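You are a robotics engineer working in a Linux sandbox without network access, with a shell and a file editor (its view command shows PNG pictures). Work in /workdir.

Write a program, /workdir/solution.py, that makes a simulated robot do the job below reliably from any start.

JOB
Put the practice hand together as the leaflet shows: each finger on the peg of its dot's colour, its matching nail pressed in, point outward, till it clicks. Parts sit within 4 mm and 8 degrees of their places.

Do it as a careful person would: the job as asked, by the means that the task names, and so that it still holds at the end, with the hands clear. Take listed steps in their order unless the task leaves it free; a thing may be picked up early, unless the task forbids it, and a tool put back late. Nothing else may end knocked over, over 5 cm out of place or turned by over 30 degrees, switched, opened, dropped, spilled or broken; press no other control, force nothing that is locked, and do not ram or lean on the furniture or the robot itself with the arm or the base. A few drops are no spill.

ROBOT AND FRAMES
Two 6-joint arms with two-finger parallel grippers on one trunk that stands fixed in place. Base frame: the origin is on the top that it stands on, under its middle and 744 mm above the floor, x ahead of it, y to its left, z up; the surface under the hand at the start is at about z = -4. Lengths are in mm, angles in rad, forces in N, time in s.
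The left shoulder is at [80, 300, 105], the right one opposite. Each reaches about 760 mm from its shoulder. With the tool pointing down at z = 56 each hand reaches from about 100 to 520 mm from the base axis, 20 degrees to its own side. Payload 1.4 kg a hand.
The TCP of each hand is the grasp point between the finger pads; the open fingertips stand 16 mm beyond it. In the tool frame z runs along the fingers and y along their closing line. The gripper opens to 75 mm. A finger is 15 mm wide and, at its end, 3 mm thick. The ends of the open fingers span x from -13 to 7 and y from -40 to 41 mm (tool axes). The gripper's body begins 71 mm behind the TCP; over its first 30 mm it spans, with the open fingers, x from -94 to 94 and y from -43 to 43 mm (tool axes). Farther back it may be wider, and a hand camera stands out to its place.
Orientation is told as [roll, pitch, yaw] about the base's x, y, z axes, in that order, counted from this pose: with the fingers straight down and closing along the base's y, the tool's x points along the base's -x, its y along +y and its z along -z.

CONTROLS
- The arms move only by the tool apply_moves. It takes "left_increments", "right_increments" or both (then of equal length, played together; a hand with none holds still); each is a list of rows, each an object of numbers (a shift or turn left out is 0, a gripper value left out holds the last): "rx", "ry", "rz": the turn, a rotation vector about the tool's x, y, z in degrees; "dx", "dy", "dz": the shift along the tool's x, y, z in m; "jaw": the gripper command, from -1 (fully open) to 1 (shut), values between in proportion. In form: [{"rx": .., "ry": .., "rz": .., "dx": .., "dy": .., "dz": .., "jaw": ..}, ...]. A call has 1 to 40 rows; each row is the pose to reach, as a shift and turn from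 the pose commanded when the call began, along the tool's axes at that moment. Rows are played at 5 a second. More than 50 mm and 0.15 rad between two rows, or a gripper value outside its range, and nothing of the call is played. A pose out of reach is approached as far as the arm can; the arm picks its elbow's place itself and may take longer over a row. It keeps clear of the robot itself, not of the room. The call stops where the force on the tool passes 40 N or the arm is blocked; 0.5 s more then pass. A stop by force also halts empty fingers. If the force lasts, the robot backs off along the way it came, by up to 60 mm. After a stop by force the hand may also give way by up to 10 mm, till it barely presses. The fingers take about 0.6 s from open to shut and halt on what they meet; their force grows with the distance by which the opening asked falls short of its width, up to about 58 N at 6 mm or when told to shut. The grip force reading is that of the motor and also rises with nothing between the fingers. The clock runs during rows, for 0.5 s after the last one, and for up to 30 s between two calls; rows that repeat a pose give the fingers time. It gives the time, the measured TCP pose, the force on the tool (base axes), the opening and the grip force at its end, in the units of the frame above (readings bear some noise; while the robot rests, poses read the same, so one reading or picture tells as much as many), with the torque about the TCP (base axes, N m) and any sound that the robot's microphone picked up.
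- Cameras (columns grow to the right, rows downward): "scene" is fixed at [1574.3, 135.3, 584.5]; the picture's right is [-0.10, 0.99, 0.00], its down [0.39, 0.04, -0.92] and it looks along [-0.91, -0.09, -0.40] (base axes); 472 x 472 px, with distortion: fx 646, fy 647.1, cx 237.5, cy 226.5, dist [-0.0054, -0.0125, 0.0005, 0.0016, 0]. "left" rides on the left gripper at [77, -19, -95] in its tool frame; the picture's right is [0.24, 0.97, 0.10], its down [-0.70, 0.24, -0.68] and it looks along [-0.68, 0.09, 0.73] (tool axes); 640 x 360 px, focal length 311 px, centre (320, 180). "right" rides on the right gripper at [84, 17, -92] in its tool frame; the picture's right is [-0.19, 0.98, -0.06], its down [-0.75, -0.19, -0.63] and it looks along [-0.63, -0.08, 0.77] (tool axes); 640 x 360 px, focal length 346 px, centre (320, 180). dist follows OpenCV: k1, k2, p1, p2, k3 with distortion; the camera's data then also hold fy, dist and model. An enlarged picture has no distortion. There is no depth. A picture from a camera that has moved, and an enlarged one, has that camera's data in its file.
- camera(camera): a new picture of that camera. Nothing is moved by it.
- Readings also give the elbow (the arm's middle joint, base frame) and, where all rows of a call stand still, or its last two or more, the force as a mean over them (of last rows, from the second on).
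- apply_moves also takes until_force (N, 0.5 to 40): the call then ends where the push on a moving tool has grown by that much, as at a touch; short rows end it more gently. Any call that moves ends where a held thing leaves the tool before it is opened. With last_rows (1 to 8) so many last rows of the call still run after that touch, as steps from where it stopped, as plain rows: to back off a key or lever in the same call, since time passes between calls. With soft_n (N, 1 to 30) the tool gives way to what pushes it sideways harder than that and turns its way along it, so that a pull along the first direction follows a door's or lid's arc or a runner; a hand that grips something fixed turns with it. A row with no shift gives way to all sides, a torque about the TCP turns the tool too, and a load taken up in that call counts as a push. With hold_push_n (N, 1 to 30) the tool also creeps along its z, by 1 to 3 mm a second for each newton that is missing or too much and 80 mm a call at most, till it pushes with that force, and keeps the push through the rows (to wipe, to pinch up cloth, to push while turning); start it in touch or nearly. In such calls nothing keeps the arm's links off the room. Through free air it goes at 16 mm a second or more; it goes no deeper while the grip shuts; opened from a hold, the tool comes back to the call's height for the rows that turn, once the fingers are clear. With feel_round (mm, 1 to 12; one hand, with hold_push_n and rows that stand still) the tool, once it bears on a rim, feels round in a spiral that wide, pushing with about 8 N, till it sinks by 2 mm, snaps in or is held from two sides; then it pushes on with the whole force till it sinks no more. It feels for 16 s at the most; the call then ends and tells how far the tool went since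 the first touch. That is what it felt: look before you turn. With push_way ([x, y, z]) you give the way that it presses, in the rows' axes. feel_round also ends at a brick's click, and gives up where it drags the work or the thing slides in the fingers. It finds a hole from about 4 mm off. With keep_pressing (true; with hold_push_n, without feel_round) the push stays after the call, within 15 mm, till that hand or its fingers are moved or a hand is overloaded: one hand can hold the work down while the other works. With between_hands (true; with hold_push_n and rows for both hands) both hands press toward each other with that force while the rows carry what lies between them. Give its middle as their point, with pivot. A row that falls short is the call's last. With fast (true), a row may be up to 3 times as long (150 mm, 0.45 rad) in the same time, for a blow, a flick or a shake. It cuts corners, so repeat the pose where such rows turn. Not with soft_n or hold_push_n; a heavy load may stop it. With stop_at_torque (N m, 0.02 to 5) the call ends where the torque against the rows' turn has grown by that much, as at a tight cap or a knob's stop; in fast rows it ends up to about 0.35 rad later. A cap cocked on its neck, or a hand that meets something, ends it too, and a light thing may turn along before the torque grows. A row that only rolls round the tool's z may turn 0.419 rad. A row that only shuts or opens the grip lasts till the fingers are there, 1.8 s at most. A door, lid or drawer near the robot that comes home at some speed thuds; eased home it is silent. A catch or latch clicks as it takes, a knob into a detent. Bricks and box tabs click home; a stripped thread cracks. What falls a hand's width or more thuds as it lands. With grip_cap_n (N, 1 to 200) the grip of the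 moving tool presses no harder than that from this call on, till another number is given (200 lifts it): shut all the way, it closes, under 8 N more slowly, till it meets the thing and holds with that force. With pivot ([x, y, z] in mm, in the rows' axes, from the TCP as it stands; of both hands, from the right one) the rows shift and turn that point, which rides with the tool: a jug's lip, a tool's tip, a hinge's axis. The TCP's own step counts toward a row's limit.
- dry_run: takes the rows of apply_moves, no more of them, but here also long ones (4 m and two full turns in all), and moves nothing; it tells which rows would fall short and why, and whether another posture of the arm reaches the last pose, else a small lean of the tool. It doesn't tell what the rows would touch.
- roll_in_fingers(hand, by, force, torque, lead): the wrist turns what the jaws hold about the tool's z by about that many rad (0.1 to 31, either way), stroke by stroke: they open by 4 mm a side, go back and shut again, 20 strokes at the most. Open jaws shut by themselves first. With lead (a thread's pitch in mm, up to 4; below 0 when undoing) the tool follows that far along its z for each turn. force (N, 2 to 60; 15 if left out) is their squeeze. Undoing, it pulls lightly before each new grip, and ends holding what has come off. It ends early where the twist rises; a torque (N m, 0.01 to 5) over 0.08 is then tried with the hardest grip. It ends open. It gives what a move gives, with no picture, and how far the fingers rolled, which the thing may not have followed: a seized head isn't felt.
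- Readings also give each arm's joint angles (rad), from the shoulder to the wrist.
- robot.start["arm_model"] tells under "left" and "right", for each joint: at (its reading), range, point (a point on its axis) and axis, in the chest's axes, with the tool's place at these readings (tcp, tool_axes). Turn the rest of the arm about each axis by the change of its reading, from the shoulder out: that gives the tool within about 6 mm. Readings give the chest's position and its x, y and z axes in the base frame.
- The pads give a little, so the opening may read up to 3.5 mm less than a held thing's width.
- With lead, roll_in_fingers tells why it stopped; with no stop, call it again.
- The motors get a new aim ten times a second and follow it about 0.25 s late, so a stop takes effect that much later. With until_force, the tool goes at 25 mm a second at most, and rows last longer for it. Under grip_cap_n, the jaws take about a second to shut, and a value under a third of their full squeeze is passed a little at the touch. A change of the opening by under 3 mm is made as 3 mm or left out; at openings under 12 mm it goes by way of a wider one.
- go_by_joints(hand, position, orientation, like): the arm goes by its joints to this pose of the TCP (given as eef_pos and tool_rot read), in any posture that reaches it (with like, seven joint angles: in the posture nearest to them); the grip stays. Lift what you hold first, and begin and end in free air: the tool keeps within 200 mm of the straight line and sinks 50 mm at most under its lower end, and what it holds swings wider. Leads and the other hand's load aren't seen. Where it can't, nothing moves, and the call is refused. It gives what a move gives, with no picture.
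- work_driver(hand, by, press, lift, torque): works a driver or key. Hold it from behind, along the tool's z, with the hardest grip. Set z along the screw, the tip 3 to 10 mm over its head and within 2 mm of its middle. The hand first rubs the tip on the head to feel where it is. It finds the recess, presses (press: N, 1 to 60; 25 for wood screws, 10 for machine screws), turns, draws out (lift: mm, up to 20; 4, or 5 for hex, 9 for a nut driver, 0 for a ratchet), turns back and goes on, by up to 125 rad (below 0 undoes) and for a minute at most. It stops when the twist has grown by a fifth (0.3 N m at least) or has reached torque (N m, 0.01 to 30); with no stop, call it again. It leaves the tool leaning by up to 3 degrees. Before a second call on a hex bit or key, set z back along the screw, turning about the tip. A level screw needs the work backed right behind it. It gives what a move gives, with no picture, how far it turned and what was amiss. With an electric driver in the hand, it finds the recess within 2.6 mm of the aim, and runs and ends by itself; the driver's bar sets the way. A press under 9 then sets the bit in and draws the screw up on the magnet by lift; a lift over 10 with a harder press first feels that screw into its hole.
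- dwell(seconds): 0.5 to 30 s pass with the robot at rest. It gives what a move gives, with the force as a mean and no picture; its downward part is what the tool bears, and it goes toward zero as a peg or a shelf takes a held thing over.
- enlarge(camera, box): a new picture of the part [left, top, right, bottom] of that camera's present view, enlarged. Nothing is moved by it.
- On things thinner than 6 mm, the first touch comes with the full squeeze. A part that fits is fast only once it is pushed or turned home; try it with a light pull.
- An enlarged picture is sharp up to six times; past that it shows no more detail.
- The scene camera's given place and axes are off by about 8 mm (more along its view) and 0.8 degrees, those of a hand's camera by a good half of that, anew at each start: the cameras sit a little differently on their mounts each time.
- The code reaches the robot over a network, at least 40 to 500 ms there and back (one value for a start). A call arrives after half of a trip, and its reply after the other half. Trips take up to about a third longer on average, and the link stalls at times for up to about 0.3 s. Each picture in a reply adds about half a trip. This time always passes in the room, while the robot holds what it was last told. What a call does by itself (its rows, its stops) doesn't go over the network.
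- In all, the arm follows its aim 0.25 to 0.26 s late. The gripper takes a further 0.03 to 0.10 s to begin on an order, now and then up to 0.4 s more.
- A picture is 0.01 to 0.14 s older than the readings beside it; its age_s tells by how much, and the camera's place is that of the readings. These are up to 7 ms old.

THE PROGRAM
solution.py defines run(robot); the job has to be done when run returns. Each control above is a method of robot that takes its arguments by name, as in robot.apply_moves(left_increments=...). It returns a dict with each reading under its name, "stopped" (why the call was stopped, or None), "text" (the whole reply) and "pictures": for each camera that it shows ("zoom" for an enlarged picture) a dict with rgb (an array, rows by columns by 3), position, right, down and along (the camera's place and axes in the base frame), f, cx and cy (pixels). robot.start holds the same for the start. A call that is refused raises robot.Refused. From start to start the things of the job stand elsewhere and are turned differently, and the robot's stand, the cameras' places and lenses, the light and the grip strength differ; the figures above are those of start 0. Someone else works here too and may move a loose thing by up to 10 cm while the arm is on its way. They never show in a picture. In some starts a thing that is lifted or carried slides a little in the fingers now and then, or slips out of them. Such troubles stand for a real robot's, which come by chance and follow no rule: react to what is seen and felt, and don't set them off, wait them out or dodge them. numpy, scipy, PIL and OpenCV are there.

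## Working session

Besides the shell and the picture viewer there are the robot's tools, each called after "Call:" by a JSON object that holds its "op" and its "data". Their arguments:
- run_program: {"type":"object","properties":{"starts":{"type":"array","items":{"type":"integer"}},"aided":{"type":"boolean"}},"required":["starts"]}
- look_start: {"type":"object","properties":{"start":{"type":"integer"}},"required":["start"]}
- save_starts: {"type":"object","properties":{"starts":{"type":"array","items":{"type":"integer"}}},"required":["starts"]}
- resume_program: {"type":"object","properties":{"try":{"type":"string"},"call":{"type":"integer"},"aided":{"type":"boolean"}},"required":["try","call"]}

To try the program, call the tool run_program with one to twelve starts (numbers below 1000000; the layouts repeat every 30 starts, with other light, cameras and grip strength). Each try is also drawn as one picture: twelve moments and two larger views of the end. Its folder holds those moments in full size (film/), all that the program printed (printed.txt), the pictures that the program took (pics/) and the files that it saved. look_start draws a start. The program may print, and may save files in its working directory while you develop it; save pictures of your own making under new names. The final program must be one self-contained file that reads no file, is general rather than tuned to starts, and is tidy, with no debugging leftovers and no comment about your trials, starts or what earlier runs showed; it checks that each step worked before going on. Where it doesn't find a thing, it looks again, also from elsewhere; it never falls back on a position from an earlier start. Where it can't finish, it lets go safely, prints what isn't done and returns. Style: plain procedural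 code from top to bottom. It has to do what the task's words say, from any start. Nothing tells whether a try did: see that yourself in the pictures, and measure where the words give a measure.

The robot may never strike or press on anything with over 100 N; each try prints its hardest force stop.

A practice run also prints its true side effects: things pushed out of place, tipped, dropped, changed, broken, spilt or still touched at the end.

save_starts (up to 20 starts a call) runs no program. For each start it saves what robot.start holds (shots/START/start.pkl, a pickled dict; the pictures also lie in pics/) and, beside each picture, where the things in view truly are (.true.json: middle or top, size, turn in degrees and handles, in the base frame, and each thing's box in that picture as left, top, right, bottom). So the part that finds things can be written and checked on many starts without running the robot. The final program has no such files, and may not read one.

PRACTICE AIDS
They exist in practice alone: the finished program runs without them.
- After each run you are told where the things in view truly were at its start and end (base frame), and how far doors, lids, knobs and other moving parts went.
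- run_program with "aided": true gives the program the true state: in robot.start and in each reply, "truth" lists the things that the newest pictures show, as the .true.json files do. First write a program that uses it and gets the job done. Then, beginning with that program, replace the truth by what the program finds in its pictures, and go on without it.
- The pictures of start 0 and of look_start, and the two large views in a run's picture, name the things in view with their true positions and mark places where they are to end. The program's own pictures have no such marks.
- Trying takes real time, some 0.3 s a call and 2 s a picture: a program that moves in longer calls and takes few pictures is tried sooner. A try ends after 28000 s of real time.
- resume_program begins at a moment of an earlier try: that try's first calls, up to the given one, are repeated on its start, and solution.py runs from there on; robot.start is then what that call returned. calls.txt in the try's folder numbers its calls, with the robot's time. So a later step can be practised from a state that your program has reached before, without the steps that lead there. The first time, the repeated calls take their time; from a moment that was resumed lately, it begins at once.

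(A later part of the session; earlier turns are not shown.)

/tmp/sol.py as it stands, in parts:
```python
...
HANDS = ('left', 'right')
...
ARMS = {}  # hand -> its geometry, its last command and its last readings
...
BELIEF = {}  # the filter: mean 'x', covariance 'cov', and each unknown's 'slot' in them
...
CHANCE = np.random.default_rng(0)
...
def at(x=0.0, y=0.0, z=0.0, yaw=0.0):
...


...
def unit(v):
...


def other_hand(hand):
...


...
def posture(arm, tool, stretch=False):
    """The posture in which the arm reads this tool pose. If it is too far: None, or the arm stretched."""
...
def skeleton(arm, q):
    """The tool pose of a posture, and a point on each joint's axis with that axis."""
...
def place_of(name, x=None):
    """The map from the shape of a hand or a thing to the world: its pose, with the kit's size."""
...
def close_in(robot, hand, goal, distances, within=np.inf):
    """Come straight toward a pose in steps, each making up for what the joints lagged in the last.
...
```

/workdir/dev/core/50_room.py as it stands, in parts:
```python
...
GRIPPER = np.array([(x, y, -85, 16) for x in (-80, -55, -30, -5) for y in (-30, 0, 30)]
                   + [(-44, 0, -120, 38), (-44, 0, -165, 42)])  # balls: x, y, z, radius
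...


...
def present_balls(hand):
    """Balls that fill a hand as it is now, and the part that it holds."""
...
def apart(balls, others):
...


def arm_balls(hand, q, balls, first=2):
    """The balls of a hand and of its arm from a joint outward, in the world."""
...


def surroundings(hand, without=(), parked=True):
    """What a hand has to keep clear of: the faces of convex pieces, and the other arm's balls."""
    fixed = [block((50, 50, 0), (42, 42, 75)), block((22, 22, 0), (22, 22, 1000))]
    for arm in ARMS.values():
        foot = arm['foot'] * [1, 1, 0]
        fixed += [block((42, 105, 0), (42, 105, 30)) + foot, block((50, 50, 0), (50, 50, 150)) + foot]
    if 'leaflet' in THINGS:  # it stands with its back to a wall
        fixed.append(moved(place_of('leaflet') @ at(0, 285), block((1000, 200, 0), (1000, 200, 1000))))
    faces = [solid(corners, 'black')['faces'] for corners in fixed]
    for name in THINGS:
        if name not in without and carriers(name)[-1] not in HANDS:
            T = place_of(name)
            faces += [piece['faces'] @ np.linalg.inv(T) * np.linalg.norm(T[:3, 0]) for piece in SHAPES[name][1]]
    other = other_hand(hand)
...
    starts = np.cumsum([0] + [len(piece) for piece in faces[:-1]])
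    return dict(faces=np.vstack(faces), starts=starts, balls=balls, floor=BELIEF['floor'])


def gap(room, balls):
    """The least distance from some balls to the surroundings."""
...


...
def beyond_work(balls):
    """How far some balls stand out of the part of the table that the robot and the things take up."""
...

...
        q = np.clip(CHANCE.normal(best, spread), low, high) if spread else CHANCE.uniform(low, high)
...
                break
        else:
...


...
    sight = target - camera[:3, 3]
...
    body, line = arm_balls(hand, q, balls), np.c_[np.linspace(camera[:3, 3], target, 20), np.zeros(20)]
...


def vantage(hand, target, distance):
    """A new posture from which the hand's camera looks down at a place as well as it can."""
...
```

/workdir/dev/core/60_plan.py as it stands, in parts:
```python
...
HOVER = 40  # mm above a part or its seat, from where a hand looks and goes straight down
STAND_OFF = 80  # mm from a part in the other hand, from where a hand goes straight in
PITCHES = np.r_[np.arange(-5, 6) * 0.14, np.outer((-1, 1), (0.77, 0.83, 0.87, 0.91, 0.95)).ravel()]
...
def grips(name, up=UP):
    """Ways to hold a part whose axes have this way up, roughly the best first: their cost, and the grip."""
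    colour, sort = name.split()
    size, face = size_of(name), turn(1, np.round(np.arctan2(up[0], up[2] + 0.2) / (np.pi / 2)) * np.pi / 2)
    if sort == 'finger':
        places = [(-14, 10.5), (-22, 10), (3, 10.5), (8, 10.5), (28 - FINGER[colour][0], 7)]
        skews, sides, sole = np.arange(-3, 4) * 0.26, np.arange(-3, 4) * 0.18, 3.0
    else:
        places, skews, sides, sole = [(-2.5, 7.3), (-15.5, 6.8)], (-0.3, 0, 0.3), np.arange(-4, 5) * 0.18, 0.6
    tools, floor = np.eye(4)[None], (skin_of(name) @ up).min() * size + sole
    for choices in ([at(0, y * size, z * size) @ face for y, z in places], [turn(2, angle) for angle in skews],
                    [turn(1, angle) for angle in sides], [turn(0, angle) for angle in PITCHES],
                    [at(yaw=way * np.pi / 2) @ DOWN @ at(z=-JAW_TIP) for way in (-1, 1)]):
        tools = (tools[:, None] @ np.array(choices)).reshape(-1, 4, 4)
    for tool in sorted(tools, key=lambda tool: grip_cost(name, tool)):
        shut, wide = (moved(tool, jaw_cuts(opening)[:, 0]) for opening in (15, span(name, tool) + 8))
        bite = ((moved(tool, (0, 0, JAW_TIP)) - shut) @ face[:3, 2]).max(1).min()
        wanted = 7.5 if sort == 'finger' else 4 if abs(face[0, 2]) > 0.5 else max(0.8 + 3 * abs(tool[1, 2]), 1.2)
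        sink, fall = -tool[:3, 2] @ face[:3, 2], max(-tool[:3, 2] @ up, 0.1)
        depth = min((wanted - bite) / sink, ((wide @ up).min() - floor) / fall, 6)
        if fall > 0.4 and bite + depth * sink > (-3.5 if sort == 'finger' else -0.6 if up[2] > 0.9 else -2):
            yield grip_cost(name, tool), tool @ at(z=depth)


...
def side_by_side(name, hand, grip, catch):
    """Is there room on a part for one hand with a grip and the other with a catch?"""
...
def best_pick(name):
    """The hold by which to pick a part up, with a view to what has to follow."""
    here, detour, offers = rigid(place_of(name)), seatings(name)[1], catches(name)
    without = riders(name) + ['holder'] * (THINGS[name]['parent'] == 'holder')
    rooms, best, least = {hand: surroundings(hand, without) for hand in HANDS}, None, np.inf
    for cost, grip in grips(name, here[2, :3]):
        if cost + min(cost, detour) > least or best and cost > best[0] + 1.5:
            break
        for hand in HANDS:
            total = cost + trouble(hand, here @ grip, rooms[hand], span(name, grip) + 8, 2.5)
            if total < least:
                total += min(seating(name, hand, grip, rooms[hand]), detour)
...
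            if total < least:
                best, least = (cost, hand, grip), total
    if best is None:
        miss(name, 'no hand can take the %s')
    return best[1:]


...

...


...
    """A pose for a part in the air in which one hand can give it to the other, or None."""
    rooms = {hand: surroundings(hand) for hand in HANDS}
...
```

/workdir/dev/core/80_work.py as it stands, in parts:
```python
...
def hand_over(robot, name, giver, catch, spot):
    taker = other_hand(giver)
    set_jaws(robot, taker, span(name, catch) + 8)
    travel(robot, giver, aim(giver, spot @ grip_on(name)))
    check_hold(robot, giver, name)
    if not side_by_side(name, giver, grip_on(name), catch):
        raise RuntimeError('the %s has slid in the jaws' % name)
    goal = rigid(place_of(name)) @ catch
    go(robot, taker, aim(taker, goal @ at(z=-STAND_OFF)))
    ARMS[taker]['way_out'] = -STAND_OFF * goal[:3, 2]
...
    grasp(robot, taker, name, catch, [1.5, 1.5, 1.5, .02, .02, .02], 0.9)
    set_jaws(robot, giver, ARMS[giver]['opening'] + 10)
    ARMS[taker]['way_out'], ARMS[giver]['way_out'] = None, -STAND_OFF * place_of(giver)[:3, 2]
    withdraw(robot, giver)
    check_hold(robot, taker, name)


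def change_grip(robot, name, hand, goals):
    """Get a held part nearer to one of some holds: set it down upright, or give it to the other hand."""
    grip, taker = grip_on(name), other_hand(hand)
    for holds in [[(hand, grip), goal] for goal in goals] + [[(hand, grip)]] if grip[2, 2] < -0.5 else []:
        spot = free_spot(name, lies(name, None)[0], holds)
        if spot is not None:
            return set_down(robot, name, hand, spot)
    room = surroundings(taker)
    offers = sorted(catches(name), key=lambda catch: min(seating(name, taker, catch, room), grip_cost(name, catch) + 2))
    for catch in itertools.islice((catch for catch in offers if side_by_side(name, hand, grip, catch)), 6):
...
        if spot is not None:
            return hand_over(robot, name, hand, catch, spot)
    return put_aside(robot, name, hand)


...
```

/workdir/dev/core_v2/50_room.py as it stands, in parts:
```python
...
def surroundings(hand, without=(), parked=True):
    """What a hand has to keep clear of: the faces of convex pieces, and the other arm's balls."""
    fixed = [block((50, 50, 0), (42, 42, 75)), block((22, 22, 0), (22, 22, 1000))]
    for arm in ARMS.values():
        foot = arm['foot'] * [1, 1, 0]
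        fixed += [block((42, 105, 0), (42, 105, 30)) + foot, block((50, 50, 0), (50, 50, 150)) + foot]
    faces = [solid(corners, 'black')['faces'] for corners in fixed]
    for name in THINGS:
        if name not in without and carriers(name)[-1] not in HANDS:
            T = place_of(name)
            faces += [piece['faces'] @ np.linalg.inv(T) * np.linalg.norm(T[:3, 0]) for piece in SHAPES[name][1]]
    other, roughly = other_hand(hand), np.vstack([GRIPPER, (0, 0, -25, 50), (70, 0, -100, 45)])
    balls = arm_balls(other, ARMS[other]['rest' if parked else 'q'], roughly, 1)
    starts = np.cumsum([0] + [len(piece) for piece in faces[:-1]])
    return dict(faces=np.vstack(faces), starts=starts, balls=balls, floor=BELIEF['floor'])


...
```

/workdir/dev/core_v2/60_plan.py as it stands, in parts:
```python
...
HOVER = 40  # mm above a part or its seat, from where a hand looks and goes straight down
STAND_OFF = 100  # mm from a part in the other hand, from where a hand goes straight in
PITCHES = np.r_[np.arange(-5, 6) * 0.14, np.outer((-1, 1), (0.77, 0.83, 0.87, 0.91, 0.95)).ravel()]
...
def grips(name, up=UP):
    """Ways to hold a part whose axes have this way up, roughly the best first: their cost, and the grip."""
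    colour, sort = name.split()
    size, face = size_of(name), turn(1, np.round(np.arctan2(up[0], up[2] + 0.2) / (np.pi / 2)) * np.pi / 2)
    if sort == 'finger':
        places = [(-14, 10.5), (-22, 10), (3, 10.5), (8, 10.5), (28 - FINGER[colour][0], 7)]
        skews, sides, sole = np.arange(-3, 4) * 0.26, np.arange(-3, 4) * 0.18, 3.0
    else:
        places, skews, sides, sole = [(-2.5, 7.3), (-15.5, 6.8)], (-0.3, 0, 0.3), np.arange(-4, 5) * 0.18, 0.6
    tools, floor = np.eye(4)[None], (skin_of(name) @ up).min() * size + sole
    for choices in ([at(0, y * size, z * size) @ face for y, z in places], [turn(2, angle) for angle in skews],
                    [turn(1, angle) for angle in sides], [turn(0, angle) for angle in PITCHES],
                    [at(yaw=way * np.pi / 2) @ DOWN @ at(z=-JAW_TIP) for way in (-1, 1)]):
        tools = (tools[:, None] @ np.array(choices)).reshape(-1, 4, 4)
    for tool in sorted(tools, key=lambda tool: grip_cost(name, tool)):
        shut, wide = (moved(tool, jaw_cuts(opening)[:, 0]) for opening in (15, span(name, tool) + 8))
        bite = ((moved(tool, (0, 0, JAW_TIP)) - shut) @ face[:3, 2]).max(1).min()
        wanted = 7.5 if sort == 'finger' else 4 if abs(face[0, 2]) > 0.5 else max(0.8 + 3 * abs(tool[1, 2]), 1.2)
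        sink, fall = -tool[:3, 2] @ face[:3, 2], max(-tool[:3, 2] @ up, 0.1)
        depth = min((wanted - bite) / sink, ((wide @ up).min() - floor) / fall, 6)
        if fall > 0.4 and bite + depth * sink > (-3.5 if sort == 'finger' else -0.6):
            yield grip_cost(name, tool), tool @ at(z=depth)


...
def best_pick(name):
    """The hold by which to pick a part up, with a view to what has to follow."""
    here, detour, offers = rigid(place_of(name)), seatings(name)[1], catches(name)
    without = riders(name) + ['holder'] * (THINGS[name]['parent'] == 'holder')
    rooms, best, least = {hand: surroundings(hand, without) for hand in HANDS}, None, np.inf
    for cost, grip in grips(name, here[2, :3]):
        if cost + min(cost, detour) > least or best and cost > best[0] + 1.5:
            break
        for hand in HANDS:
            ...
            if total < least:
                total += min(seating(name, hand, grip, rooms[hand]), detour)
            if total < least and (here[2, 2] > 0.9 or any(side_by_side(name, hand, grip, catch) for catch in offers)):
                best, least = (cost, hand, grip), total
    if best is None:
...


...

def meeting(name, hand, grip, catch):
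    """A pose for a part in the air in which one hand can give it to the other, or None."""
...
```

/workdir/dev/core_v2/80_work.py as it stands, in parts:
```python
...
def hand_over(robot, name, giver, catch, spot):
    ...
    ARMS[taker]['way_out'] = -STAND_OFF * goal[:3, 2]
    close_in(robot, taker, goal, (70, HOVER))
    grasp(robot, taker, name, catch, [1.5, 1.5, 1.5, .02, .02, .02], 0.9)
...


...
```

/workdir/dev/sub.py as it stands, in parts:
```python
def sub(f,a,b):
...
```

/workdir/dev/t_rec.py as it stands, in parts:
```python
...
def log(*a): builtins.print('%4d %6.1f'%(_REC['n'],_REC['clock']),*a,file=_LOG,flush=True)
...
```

```bash
cd /workdir/dev; python3 - <<'E'
from sub import sub
s=open('core/50_room.py').read(); i=s.index('def vantage')
open('core/50_room.py','w').write(s[:i]+'''def best_posture(hand, costs, *arguments):
    """Search at random for the posture whose costs add up to the least. Gives it and that sum."""
    low, high = (ARMS[hand]['range'] + [0.08, -0.08]).T
    best, least = ARMS[hand]['q'], np.inf
    for spread in np.r_[np.zeros(1500), np.geomspace(0.5, 0.02, 1500)]:
        q = np.clip(CHANCE.normal(best, spread), low, high) if spread else CHANCE.uniform(low, high)
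        for total in itertools.accumulate(costs(hand, q, *arguments)):
            if total >= least:
                break
        else:
            best, least = q, total
    return best, least


def view_costs(hand, q, target, distance, here, room, balls):
    camera = skeleton(ARMS[hand], q)[0] @ ARMS[hand]['mount']
    sight = target - camera[:3, 3]
    yield 8 * (1 - unit(sight) @ camera[:3, :3] @ [0, -0.14, 0.99]) + 2 * (1 + unit(sight)[2])
    yield 5 * np.log(np.linalg.norm(sight) / distance) ** 2 + (np.linalg.norm(camera[:3, 3] - here) < distance / 4)
    yield 0.05 * abs(q - ARMS[hand]['q']).max() + 0.1 * q[4] ** 2
    body, line = arm_balls(hand, q, balls), np.c_[np.linspace(camera[:3, 3], target, 20), np.zeros(20)]
    yield not BELIEF['floor'] and gap(room, line[:14]) < 5
    yield 0 if gap(room, body) > 25 and beyond_work(body) < 100 else np.inf


def vantage(hand, target, distance):
    """A new posture from which the hand's camera looks down at a place as well as it can."""
    here = (place_of(hand) @ ARMS[hand]['mount'])[:3, 3]
    return best_posture(hand, view_costs, target, distance, here, surroundings(hand), present_balls(hand))[0]
''')
s=open('core/60_plan.py').read(); i=s.index('def meeting')
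open('core/60_plan.py','w').write(s[:i]+'''def meeting_costs(giver, q, grip, catch, rooms):
    """A little for the height, and far more for joints near their ends and for too little room."""
    spot, taker = skeleton(ARMS[giver], q)[0] @ np.linalg.inv(grip), other_hand(giver)
    yield spot[2, 3] / 1000 + max(abs(spot[1, 3]) - 200, 0) / 200
    postures = []
    for back, (hand, tool) in itertools.product((0, STAND_OFF), ((giver, grip), (taker, catch))):
        arm, tool = ARMS[hand], spot @ tool @ at(z=-back)
        q = posture(arm, tool, stretch=True)
        yield 10 * np.maximum(0.22 + (arm['range'] - q[:, None]) * [1, -1], 0).sum() + max(0.5 - q[2], 0)
        yield np.linalg.norm((skeleton(arm, q)[0] - tool)[:3, 3]) / 20 if q[2] < 0.1 else 0
        postures.append((hand, q))
    bodies = [arm_balls(hand, q, ROUGH_HAND) for hand, q in postures]
    yield max(20 - apart(bodies[0][-8:], bodies[1]), 20 - apart(bodies[0], bodies[1][-8:]), 0) / 10
    for (hand, _), body in zip(postures, bodies):
        body = np.vstack([body, (*spot[:3, 3], 70)])
        yield max(40 - gap(rooms[hand], body), beyond_work(body) - 85, 0) / 15


def meeting(giver, grip, catch):
    """A pose for a part in the air in which one hand can give it to the other, or None."""
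    rooms = {hand: surroundings(hand) for hand in HANDS}
    q, cost = best_posture(giver, meeting_costs, grip, catch, rooms)
    return skeleton(ARMS[giver], q)[0] @ np.linalg.inv(grip) if cost < 1 else None
''')
sub('60',"STAND_OFF = 100","STAND_OFF = 80")
sub('80',"meeting(name, hand, grip, catch)","meeting(hand, grip, catch)")
sub('80',"close_in(robot, taker, goal, (70, HOVER))","close_in(robot, taker, goal, (60, HOVER))")
sub('50','''    other, roughly = other_hand(hand), np.vstack([GRIPPER, (0, 0, -25, 50), (70, 0, -100, 45)])
    balls = arm_balls(other, ARMS[other]['rest' if parked else 'q'], roughly, 1)''','''    other = other_hand(hand)
    balls = arm_balls(other, ARMS[other]['rest' if parked else 'q'], ROUGH_HAND, 1)''')
sub('50','''  # balls: x, y, z, radius
''','''  # balls: x, y, z, radius
ROUGH_HAND = np.vstack([GRIPPER, (0, 0, -25, 50), (70, 0, -100, 45)])
''')
sub('60','''            if total < least and (here[2, 2] > 0.9 or any(side_by_side(name, hand, grip, catch) for catch in offers)):
                best''','''            if total < least and here[2, 2] < 0.9:
                total += 0 if any(side_by_side(name, hand, grip, catch) for catch in offers) else 3
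            if total < least:
                best''')
sub('60',"> (-3.5 if sort == 'finger' else -0.6):","> (-3.5 if sort == 'finger' else -0.6 if up[2] > 0.9 else -2):")
E
export OMP_NUM_THREADS=1; (python3 th.py "teal finger" "red finger" "purple finger" > /tmp/a.txt 2>&1 & sleep 1; python3 th.py "purple nail" "red nail" > /tmp/b.txt 2>&1; wait); cat /tmp/a.txt /tmp/b.txt
```

```text
Traceback (most recent call last):
  File "/workdir/dev/th.py", line 16, in <module>
    print(name,k,hand,g_(grip),*np.atleast_1d(np.array(S.change_grip(None,name,hand,S.seatings(name)[0]),object)),'%.0fs'%(time.time()-t),flush=True)
                                                       ~~~~~~~~~~~~~^^^^^^^^^^^^^^^^^^^^^^^^^^^^^^^^^^^^
  File "/tmp/sol.py", line 1484, in change_grip
    spot = meeting(hand, grip, catch)
  File "/tmp/sol.py", line 1265, in meeting
    q, cost = best_posture(giver, meeting_costs, grip, catch, rooms)
              ~~~~~~~~~~~~^^^^^^^^^^^^^^^^^^^^^^^^^^^^^^^^^^^^^^^^^^
  File "/tmp/sol.py", line 1000, in best_posture
    for total in itertools.accumulate(costs(hand, q, *arguments)):
                 ~~~~~~~~~~~~~~~~~~~~^^^^^^^^^^^^^^^^^^^^^^^^^^^^
  File "/tmp/sol.py", line 1252, in meeting_costs
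    yield 10 * np.maximum(0.22 + (arm['range'] - q[:, None]) * [1, -1], 0).sum() + max(0.5 - q[2], 0)
                                                 ~^^^^^^^^^
TypeError: 'NoneType' object is not subscriptable
purple nail 0 left [ 0. -3.  8.] p-8 r180 k0 t over [  0. -13.   7.] p90 r0 k0 r [266.  54. 172.] [-0.3 -0.1  2.1  0.7 -1.2  1.8] [ 1.2 -0.1  1.6  1.1 -0.2  1.8] 3s
purple nail 1 left [ 1. -3.  6.] p0 r20 k0 r down 4s
purple nail 2 left [-0. -3.  7.] p-8 r-20 k0 t down 2s
purple nail 3 left [ 3. -3.  8.] p-8 r90 k0 t over [  0. -13.   7.] p90 r0 k0 r [443. 196. 123.] [ 0.2  0.1  2.2 -0.3 -0.9  1.6] [ 0.8  0.6  1.5 -0.1  0.3 -1.8] 2s
purple nail 4 left [-3. -3.  8.] p-8 r-90 k0 t over [  0. -13.   7.] p90 r0 k0 r [474. 197. 123.] [ 0.2  0.2  2.1 -0.3 -0.9  1.4] [ 0.8  0.7  1.6 -0.5  0.2 -1.8] 2s
red nail 0 left [ 0. -3.  9.] p0 r180 k0 t over [  0. -13.   7.] p90 r0 k0 r [331.  98. 142.] [-0.2  0.1  1.7  1.2 -0.8  1.1] [ 1.2  0.1  1.9  0.3 -0.5  1.8] 4s
red nail 1 left [ 0. -3.  7.] p0 r20 k0 r down 2s
red nail 2 left [-0. -3.  7.] p-8 r-20 k0 t down 1s
red nail 3 left [ 3. -3.  8.] p-8 r90 k0 t over [  0. -13.   7.] p90 r0 k0 r [478. 159. 198.] [ 0.1  0.2  1.7  0.4 -1.   0.9] [ 0.8  0.6  1.7 -0.9 -0.2 -1.8] 2s
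red nail 4 left [-3. -3.  8.] p-8 r-90 k0 t over [  0. -13.   7.] p90 r0 k0 r [450. -62. 132.] [-0.6  0.3  1.9 -0.3 -0.3  1.8] [ 0.2  0.2  2.2 -0.5  0.7 -1.8] 2s
```

```bash
cd /workdir; wc -l dev/core/*.py; cat dev/core/10_base.py dev/core/20_shapes.py
```

```text
   79 dev/core/10_base.py
  134 dev/core/20_shapes.py
  176 dev/core/30_arm.py
  215 dev/core/40_outline.py
  242 dev/core/45_search.py
  172 dev/core/50_room.py
   80 dev/core/55_move.py
  160 dev/core/60_plan.py
   68 dev/core/70_look.py
  238 dev/core/80_work.py
   91 dev/core/90_run.py
 1655 total
"""Put the practice hand together: five fingers on their pegs, then five nails into the tips.

The hand cameras find the things by their colours and measure them by their outlines. One Kalman
filter holds where the things lie, how large they are and how far the arms' readings are off, so
the arms are steered in true places. The world frame is the base frame with z = 0 on the table.
"""
import functools
import itertools
import re

import cv2
import numpy as np
from scipy.spatial import ConvexHull
from scipy.spatial.distance import cdist
from scipy.spatial.transform import Rotation

HANDS = ('left', 'right')
COLOURS = ('teal', 'blue', 'yellow', 'purple', 'red')  # in the order of the leaflet's steps
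UP = np.array([0.0, 0.0, 1.0])
DOWN = np.diag([-1.0, 1.0, -1.0, 1.0])  # the tool pointing straight down

ARMS = {}  # hand -> its geometry, its last command and its last readings
THINGS = {}  # name -> what carries it, its pose on that, and its shape
BELIEF = {}  # the filter: mean 'x', covariance 'cov', and each unknown's 'slot' in them
MISSING = {}  # the things that have to be looked for, and how often that was done in vain
DONE = set()  # the parts that sit in their seats
TRIED = []  # the poses that the hands have gone for
SOUNDS = []  # what has been heard
CHANCE = np.random.default_rng(0)


# ---------------------------------------------------------------- geometry

def pose(rotation, position):
    T = np.eye(4)
    T[:3, :3], T[:3, 3] = rotation, position
    return T


def twist(d):
    """The pose given by a shift and a rotation vector."""
    return pose(cv2.Rodrigues(np.array(d[3:], float))[0], d[:3])


def untwist(T):
    return np.r_[T[:3, 3], Rotation.from_matrix(T[:3, :3]).as_rotvec()]


def at(x=0.0, y=0.0, z=0.0, yaw=0.0):
    return twist([x, y, z, 0, 0, yaw])


def turn(axis, angle):
    return twist(np.eye(6)[3 + axis] * angle)


def scaled(factor):
    return np.diag([factor, factor, factor, 1.0])


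def rigid(T):
    """The pose without its scale."""
    return T @ scaled(1 / np.linalg.norm(T[:3, 0]))


def moved(T, points):
    return np.asarray(points, float) @ T[:3, :3].T + T[:3, 3]


def heading(T):
    return np.arctan2(-T[0, 1], T[1, 1])


def unit(v):
    return v / np.linalg.norm(v)


def other_hand(hand):
    return HANDS[hand == HANDS[0]]
# ---------------------------------------------------------------- the kit's shapes, at size 1
# A finger's origin is the mouth of its socket, a nail's the end of its tab; both point along -y.

PAINT = {'table': (170, 145, 185), 'black': (45, 45, 48), 'jaw': (40, 40, 42),
         'skin': (210, 150, 110), 'slot': (80, 45, 25), 'grey': (185, 185, 185),
         'dim': (125, 122, 122), 'white': (220, 215, 210), 'red': (190, 25, 30), 'yellow': (220, 175, 25),
         'teal': (25, 150, 135), 'blue': (35, 70, 190), 'purple': (95, 35, 160)}
PAINTS = list(PAINT)
FINGER = {'teal': (95.5, 9.82, 51.1), 'blue': (88.5, 9.39, 47.6), 'yellow': (83.5, 9.6, 45.1),
          'purple': (69.5, 8.54, 37.8), 'red': (65.5, 11.22, 35.7)}  # length, half width, knuckle
NAIL = {'teal': 7.5, 'blue': 7.16, 'yellow': 7.35, 'purple': 6.51, 'red': 8.56}  # half width
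PEG = {'teal': (-2.13, -11.95, 5), 'blue': (-26.66, -8.91, -9), 'yellow': (22.37, -6.74, 19),
       'purple': (-50.27, -0.57, -25), 'red': (44.26, 36.66, 52)}  # x, y, degrees on the board
PLATE_TOP, PEG_HEIGHT, STAND_FLOOR = 12.0, 11.05, 13.3
SOCKET_FROM_ROOT, SLOT_FROM_TIP, NAIL_BED, TAB_LENGTH = 12.6, 10.5, 12.0, 5.0
FINGER_TOP, NAIL_TOP = 20.9, 9.1
FINGER_SECTION = [(.452, 0), (.787, .1), (.956, .248), (1, .555), (.943, .768), (.785, .902), (.427, 1)]
NAIL_SECTION = [(.666, 0), (.958, .222), (1, .592), (.937, .774), (.666, .941), (.235, 1)]
NAIL_RINGS = [(8, .52, 5.18, 7.98), (6.3, .839, 5, 8.68), (2.3, 1, 5, 9.08), (-7.7, 1, 5, 9.1),
              (-14.75, .823, 4.9, 8.56), (-19.8, .522, 5.08, 7.75), (-21.8, .252, 5.34, 7.07)]
PALM = [(-44.5, 14.6, 14.8), (-55.2, 21.2, 18.5), (-56.2, 48.8, 18.6), (-40.4, 101.4, 16.8),
        (8.1, 99.8, 15.2), (28.6, 67.3, 21.6), (26.4, 14.7, 15.2), (-48.3, 14.6, 25.5),
        (-55.9, 21.7, 27.6), (-56.4, 38, 31.1), (-54.8, 61.4, 33.4), (-47.5, 78.6, 37.2),
        (-40.1, 101.4, 36), (11.3, 102.6, 36.4), (26.5, 67.5, 37.3), (28.1, 40.1, 31.9),
        (26.8, 20, 30.4), (30.3, 14.7, 26.1), (-12.8, 14.7, 30.8), (-44.5, 18.6, 33.7),
        (17.5, 17.4, 32.8), (-11.7, 22.9, 36.7), (-48.3, 49.1, 39.4), (14.6, 50.2, 39.9),
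        (-12, 60, 44.3), (-31.8, 102.2, 46.2), (1.2, 99.5, 47.9)]
STEP_PANEL = np.array([(-174, 200), (-105, 190), (-125, 134), (-196, 146)])
PANELS = [('black', [(80, 16), (172, 16), (172, 105), (80, 105)]), ('black', STEP_PANEL),
          ('black', [(-58.6, 109), (38.4, 95.5), (9.4, 17), (-89.6, 36)])]  # x, z on the leaflet's face
PANELS += [('dim', STEP_PANEL + shift) for shift in ((100, 0), (201, 0), (302, 0), (-5, -113))]
# Cuts through a jaw: z; back x, front x and y of its inner face; the same of its outer face.
JAW = [(16.3, -5, 3.7, .56, -5, 5.64, 2.19), (14.72, -5.7, 6.01, -.06, -6, 6.11, 3),
       (-11.77, -29.11, 11, .75, -25, 6.18, 7.68), (-26.96, -42.97, 8.2, 1.9, -36, 6.52, 13.7),
       (-53.87, -67.89, 10.77, 3.43, -55, 6.27, 25.18), (-66, -78, -20, 4.8, -75, -1.6, 29.8)]
JAW_TIP = 16.3


def solid(corners, paint, trust=0.0, lead=0.0):
    """A convex piece. Its outline weighs `trust` in a fit; it shows through `lead` mm of cover."""
    corners = np.asarray(corners, float)
    faces = np.unique(ConvexHull(corners).equations.round(5), axis=0)
    return dict(corners=corners, faces=faces, paint=PAINTS.index(paint), trust=trust, lead=lead)


def block(*levels):
    """The corners of stacked rectangles, each given as half width, half length and height."""
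    return np.array([(i * x, j * y, z) for x, y, z in levels for i in (-1, 1) for j in (-1, 1)])


def rounded_block(x, y, low, high, radius):
    ways = np.array([unit(np.array(w)) for w in itertools.product((0, 1), repeat=3) if any(w)])
    corner = np.array([x, y, (high - low) / 2]) - radius + radius * ways
    return np.vstack([corner * s for s in itertools.product((-1, 1), repeat=3)]) + [0, 0, (low + high) / 2]


def rings(section, half_width, rows):
    """Cuts through a part, each given as y, share of the width, and lowest and highest z."""
    x, t = np.vstack([section, np.array(section) * [-1, 1]]).T
    return [np.c_[x * share * half_width, x * 0 + y, low + t * (high - low)] for y, share, low, high in rows]


def seat_of(name):
    """The thing that takes this finger or nail, and the part's pose on it."""
    colour, kind = name.split()
    if kind == 'finger':
        x, y, degrees = PEG[colour]
        return 'board', at(x, y, PLATE_TOP, np.radians(degrees))
    y = SOCKET_FROM_ROOT + SLOT_FROM_TIP - FINGER[colour][0]
    return colour + ' finger', at(0, y, NAIL_BED - TAB_LENGTH)


def on_leaflet(x, z):
    return np.array([x, z * np.tan(np.pi / 6) - 99, z])


def finger_shape(colour):
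    length, half_width, knuckle = FINGER[colour]
    rows = [(0, .732, 2.12, 16.88), (3.53, .944, 0, 19.72), (11.54, 1, 0, 20.73), (26.13, .943, 0, 18.91),
            (knuckle - 4.94, .915, 0, 18), (knuckle, .963, 0, 18.6), (knuckle + 4.25, .886, 0, 17),
            (length - 21.3, .867, 0, 15.45), (length - 18.9, .847, 0, 12.05), (length - 5, .81, 0, 12.05),
            (length - 1.5, .64, 1.07, 11.08), (length, .378, 3.08, 9.06)]
    cuts = rings(FINGER_SECTION, half_width, [(SOCKET_FROM_ROOT - r[0],) + r[1:] for r in rows])
    a = np.arange(20) * np.pi / 10
    dot = [(4.18 * np.cos(t), SOCKET_FROM_ROOT - 11.5 + 4.18 * np.sin(t), z)
           for t in a for z in (FINGER_TOP - .63, FINGER_TOP)]
    slot = block((2.34, 4.84, 11.08), (2.34, 4.84, 11.1)) + [0, seat_of(colour + ' nail')[1][1, 3], 0]
    pieces = [solid(np.vstack(pair), 'skin', .6) for pair in zip(cuts, cuts[1:])]
    pieces += [solid(dot, colour, 1, 2), solid(slot, 'slot', .6, 3)]
    rough = [np.vstack([cuts[k][[0, 2, 4, 6, 7, 9, 11, 13]] for k in part]) for part in ((0, 2, 7), (8, 9, 11))]
    return pieces, [solid(corners, 'skin') for corners in rough]


def shape_of(name):
    """A thing's pieces as the cameras see them, and as the arms keep clear of them."""
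    colour, kind = name.split()[0], name.split()[-1]
    if kind == 'finger':
        return finger_shape(colour)
    if kind == 'nail':
        pieces = [solid(np.vstack(rings(NAIL_SECTION, NAIL[colour], NAIL_RINGS)), colour, 1),
                  solid(block((1.4, 3.9, 0), (2, 4.5, 1.2), (2, 4.5, TAB_LENGTH)), 'white', .5)]
        rough = rings([(1, 0), (1, 1)], NAIL[colour], NAIL_RINGS[::2])
        return pieces, [solid(np.vstack(rough), colour), pieces[1]]
    if kind == 'board':
        peg = block((3.04, 8.04, 0), (3.04, 8.04, 9), (1.86, 6.86, PEG_HEIGHT))
        pegs = [solid(moved(seat_of(c + ' finger')[1], peg), c, 1) for c in COLOURS]
        palm = solid(PALM, 'skin', .1)
        pieces = [solid(rounded_block(103, 115, 2.1, PLATE_TOP, 2.85), 'black', .4),
                  solid(rounded_block(32.2, 7.1, PLATE_TOP, 52.1, 5.7) + [-14.1, 106.2, 0], 'white', .1)]
        rough = [solid(block((103, 115, 0), (103, 115, PLATE_TOP)), 'black'),
                 solid(block((32, 7, 0), (32, 7, 52)) + [-14, 106, 0], 'white')]
        return pieces + pegs + [palm], rough + pegs + [palm]
    if kind == 'holder':
        plate = solid(rounded_block(45, 97.5, 0, 5.1, 1.3), 'grey', .3)
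        return [plate], [solid(block((45, 97.5, 0), (45, 97.5, 5), (40, 84, 23)), 'grey')]
    tent = np.array([(x, y, z) for x in (-210, 210) for y, z in ((-99, 0), (54, 265), (96, 0))])
    panels = [solid([on_leaflet(x, z) - (0, d, 0) for x, z in corners for d in (0, .1)], paint, .1, 2)
              for paint, corners in PANELS]
    return [solid(tent, 'white', .05)] + panels, [solid(tent * [1.04, 1.08, 1.05], 'white')]


def jaw_cuts(opening):
    """The corners of the cuts through both jaws, in the tool frame: jaw, cut, corner, xyz."""
    cuts = np.array([[(a, y, z), (b, y, z), (c, w, z), (d, w, z)] for z, a, b, y, c, d, w in JAW])
    cuts = cuts + [0, opening / 2, 0]
    return np.array([cuts, cuts * [1, -1, 1]])


@functools.lru_cache(8)
def jaw_shape(opening):
    return [solid(np.vstack(pair), 'jaw', 1.0 if pair[1][0, 2] > -60 else 0.0)
            for jaw in jaw_cuts(opening) for pair in zip(jaw, jaw[1:])]
```

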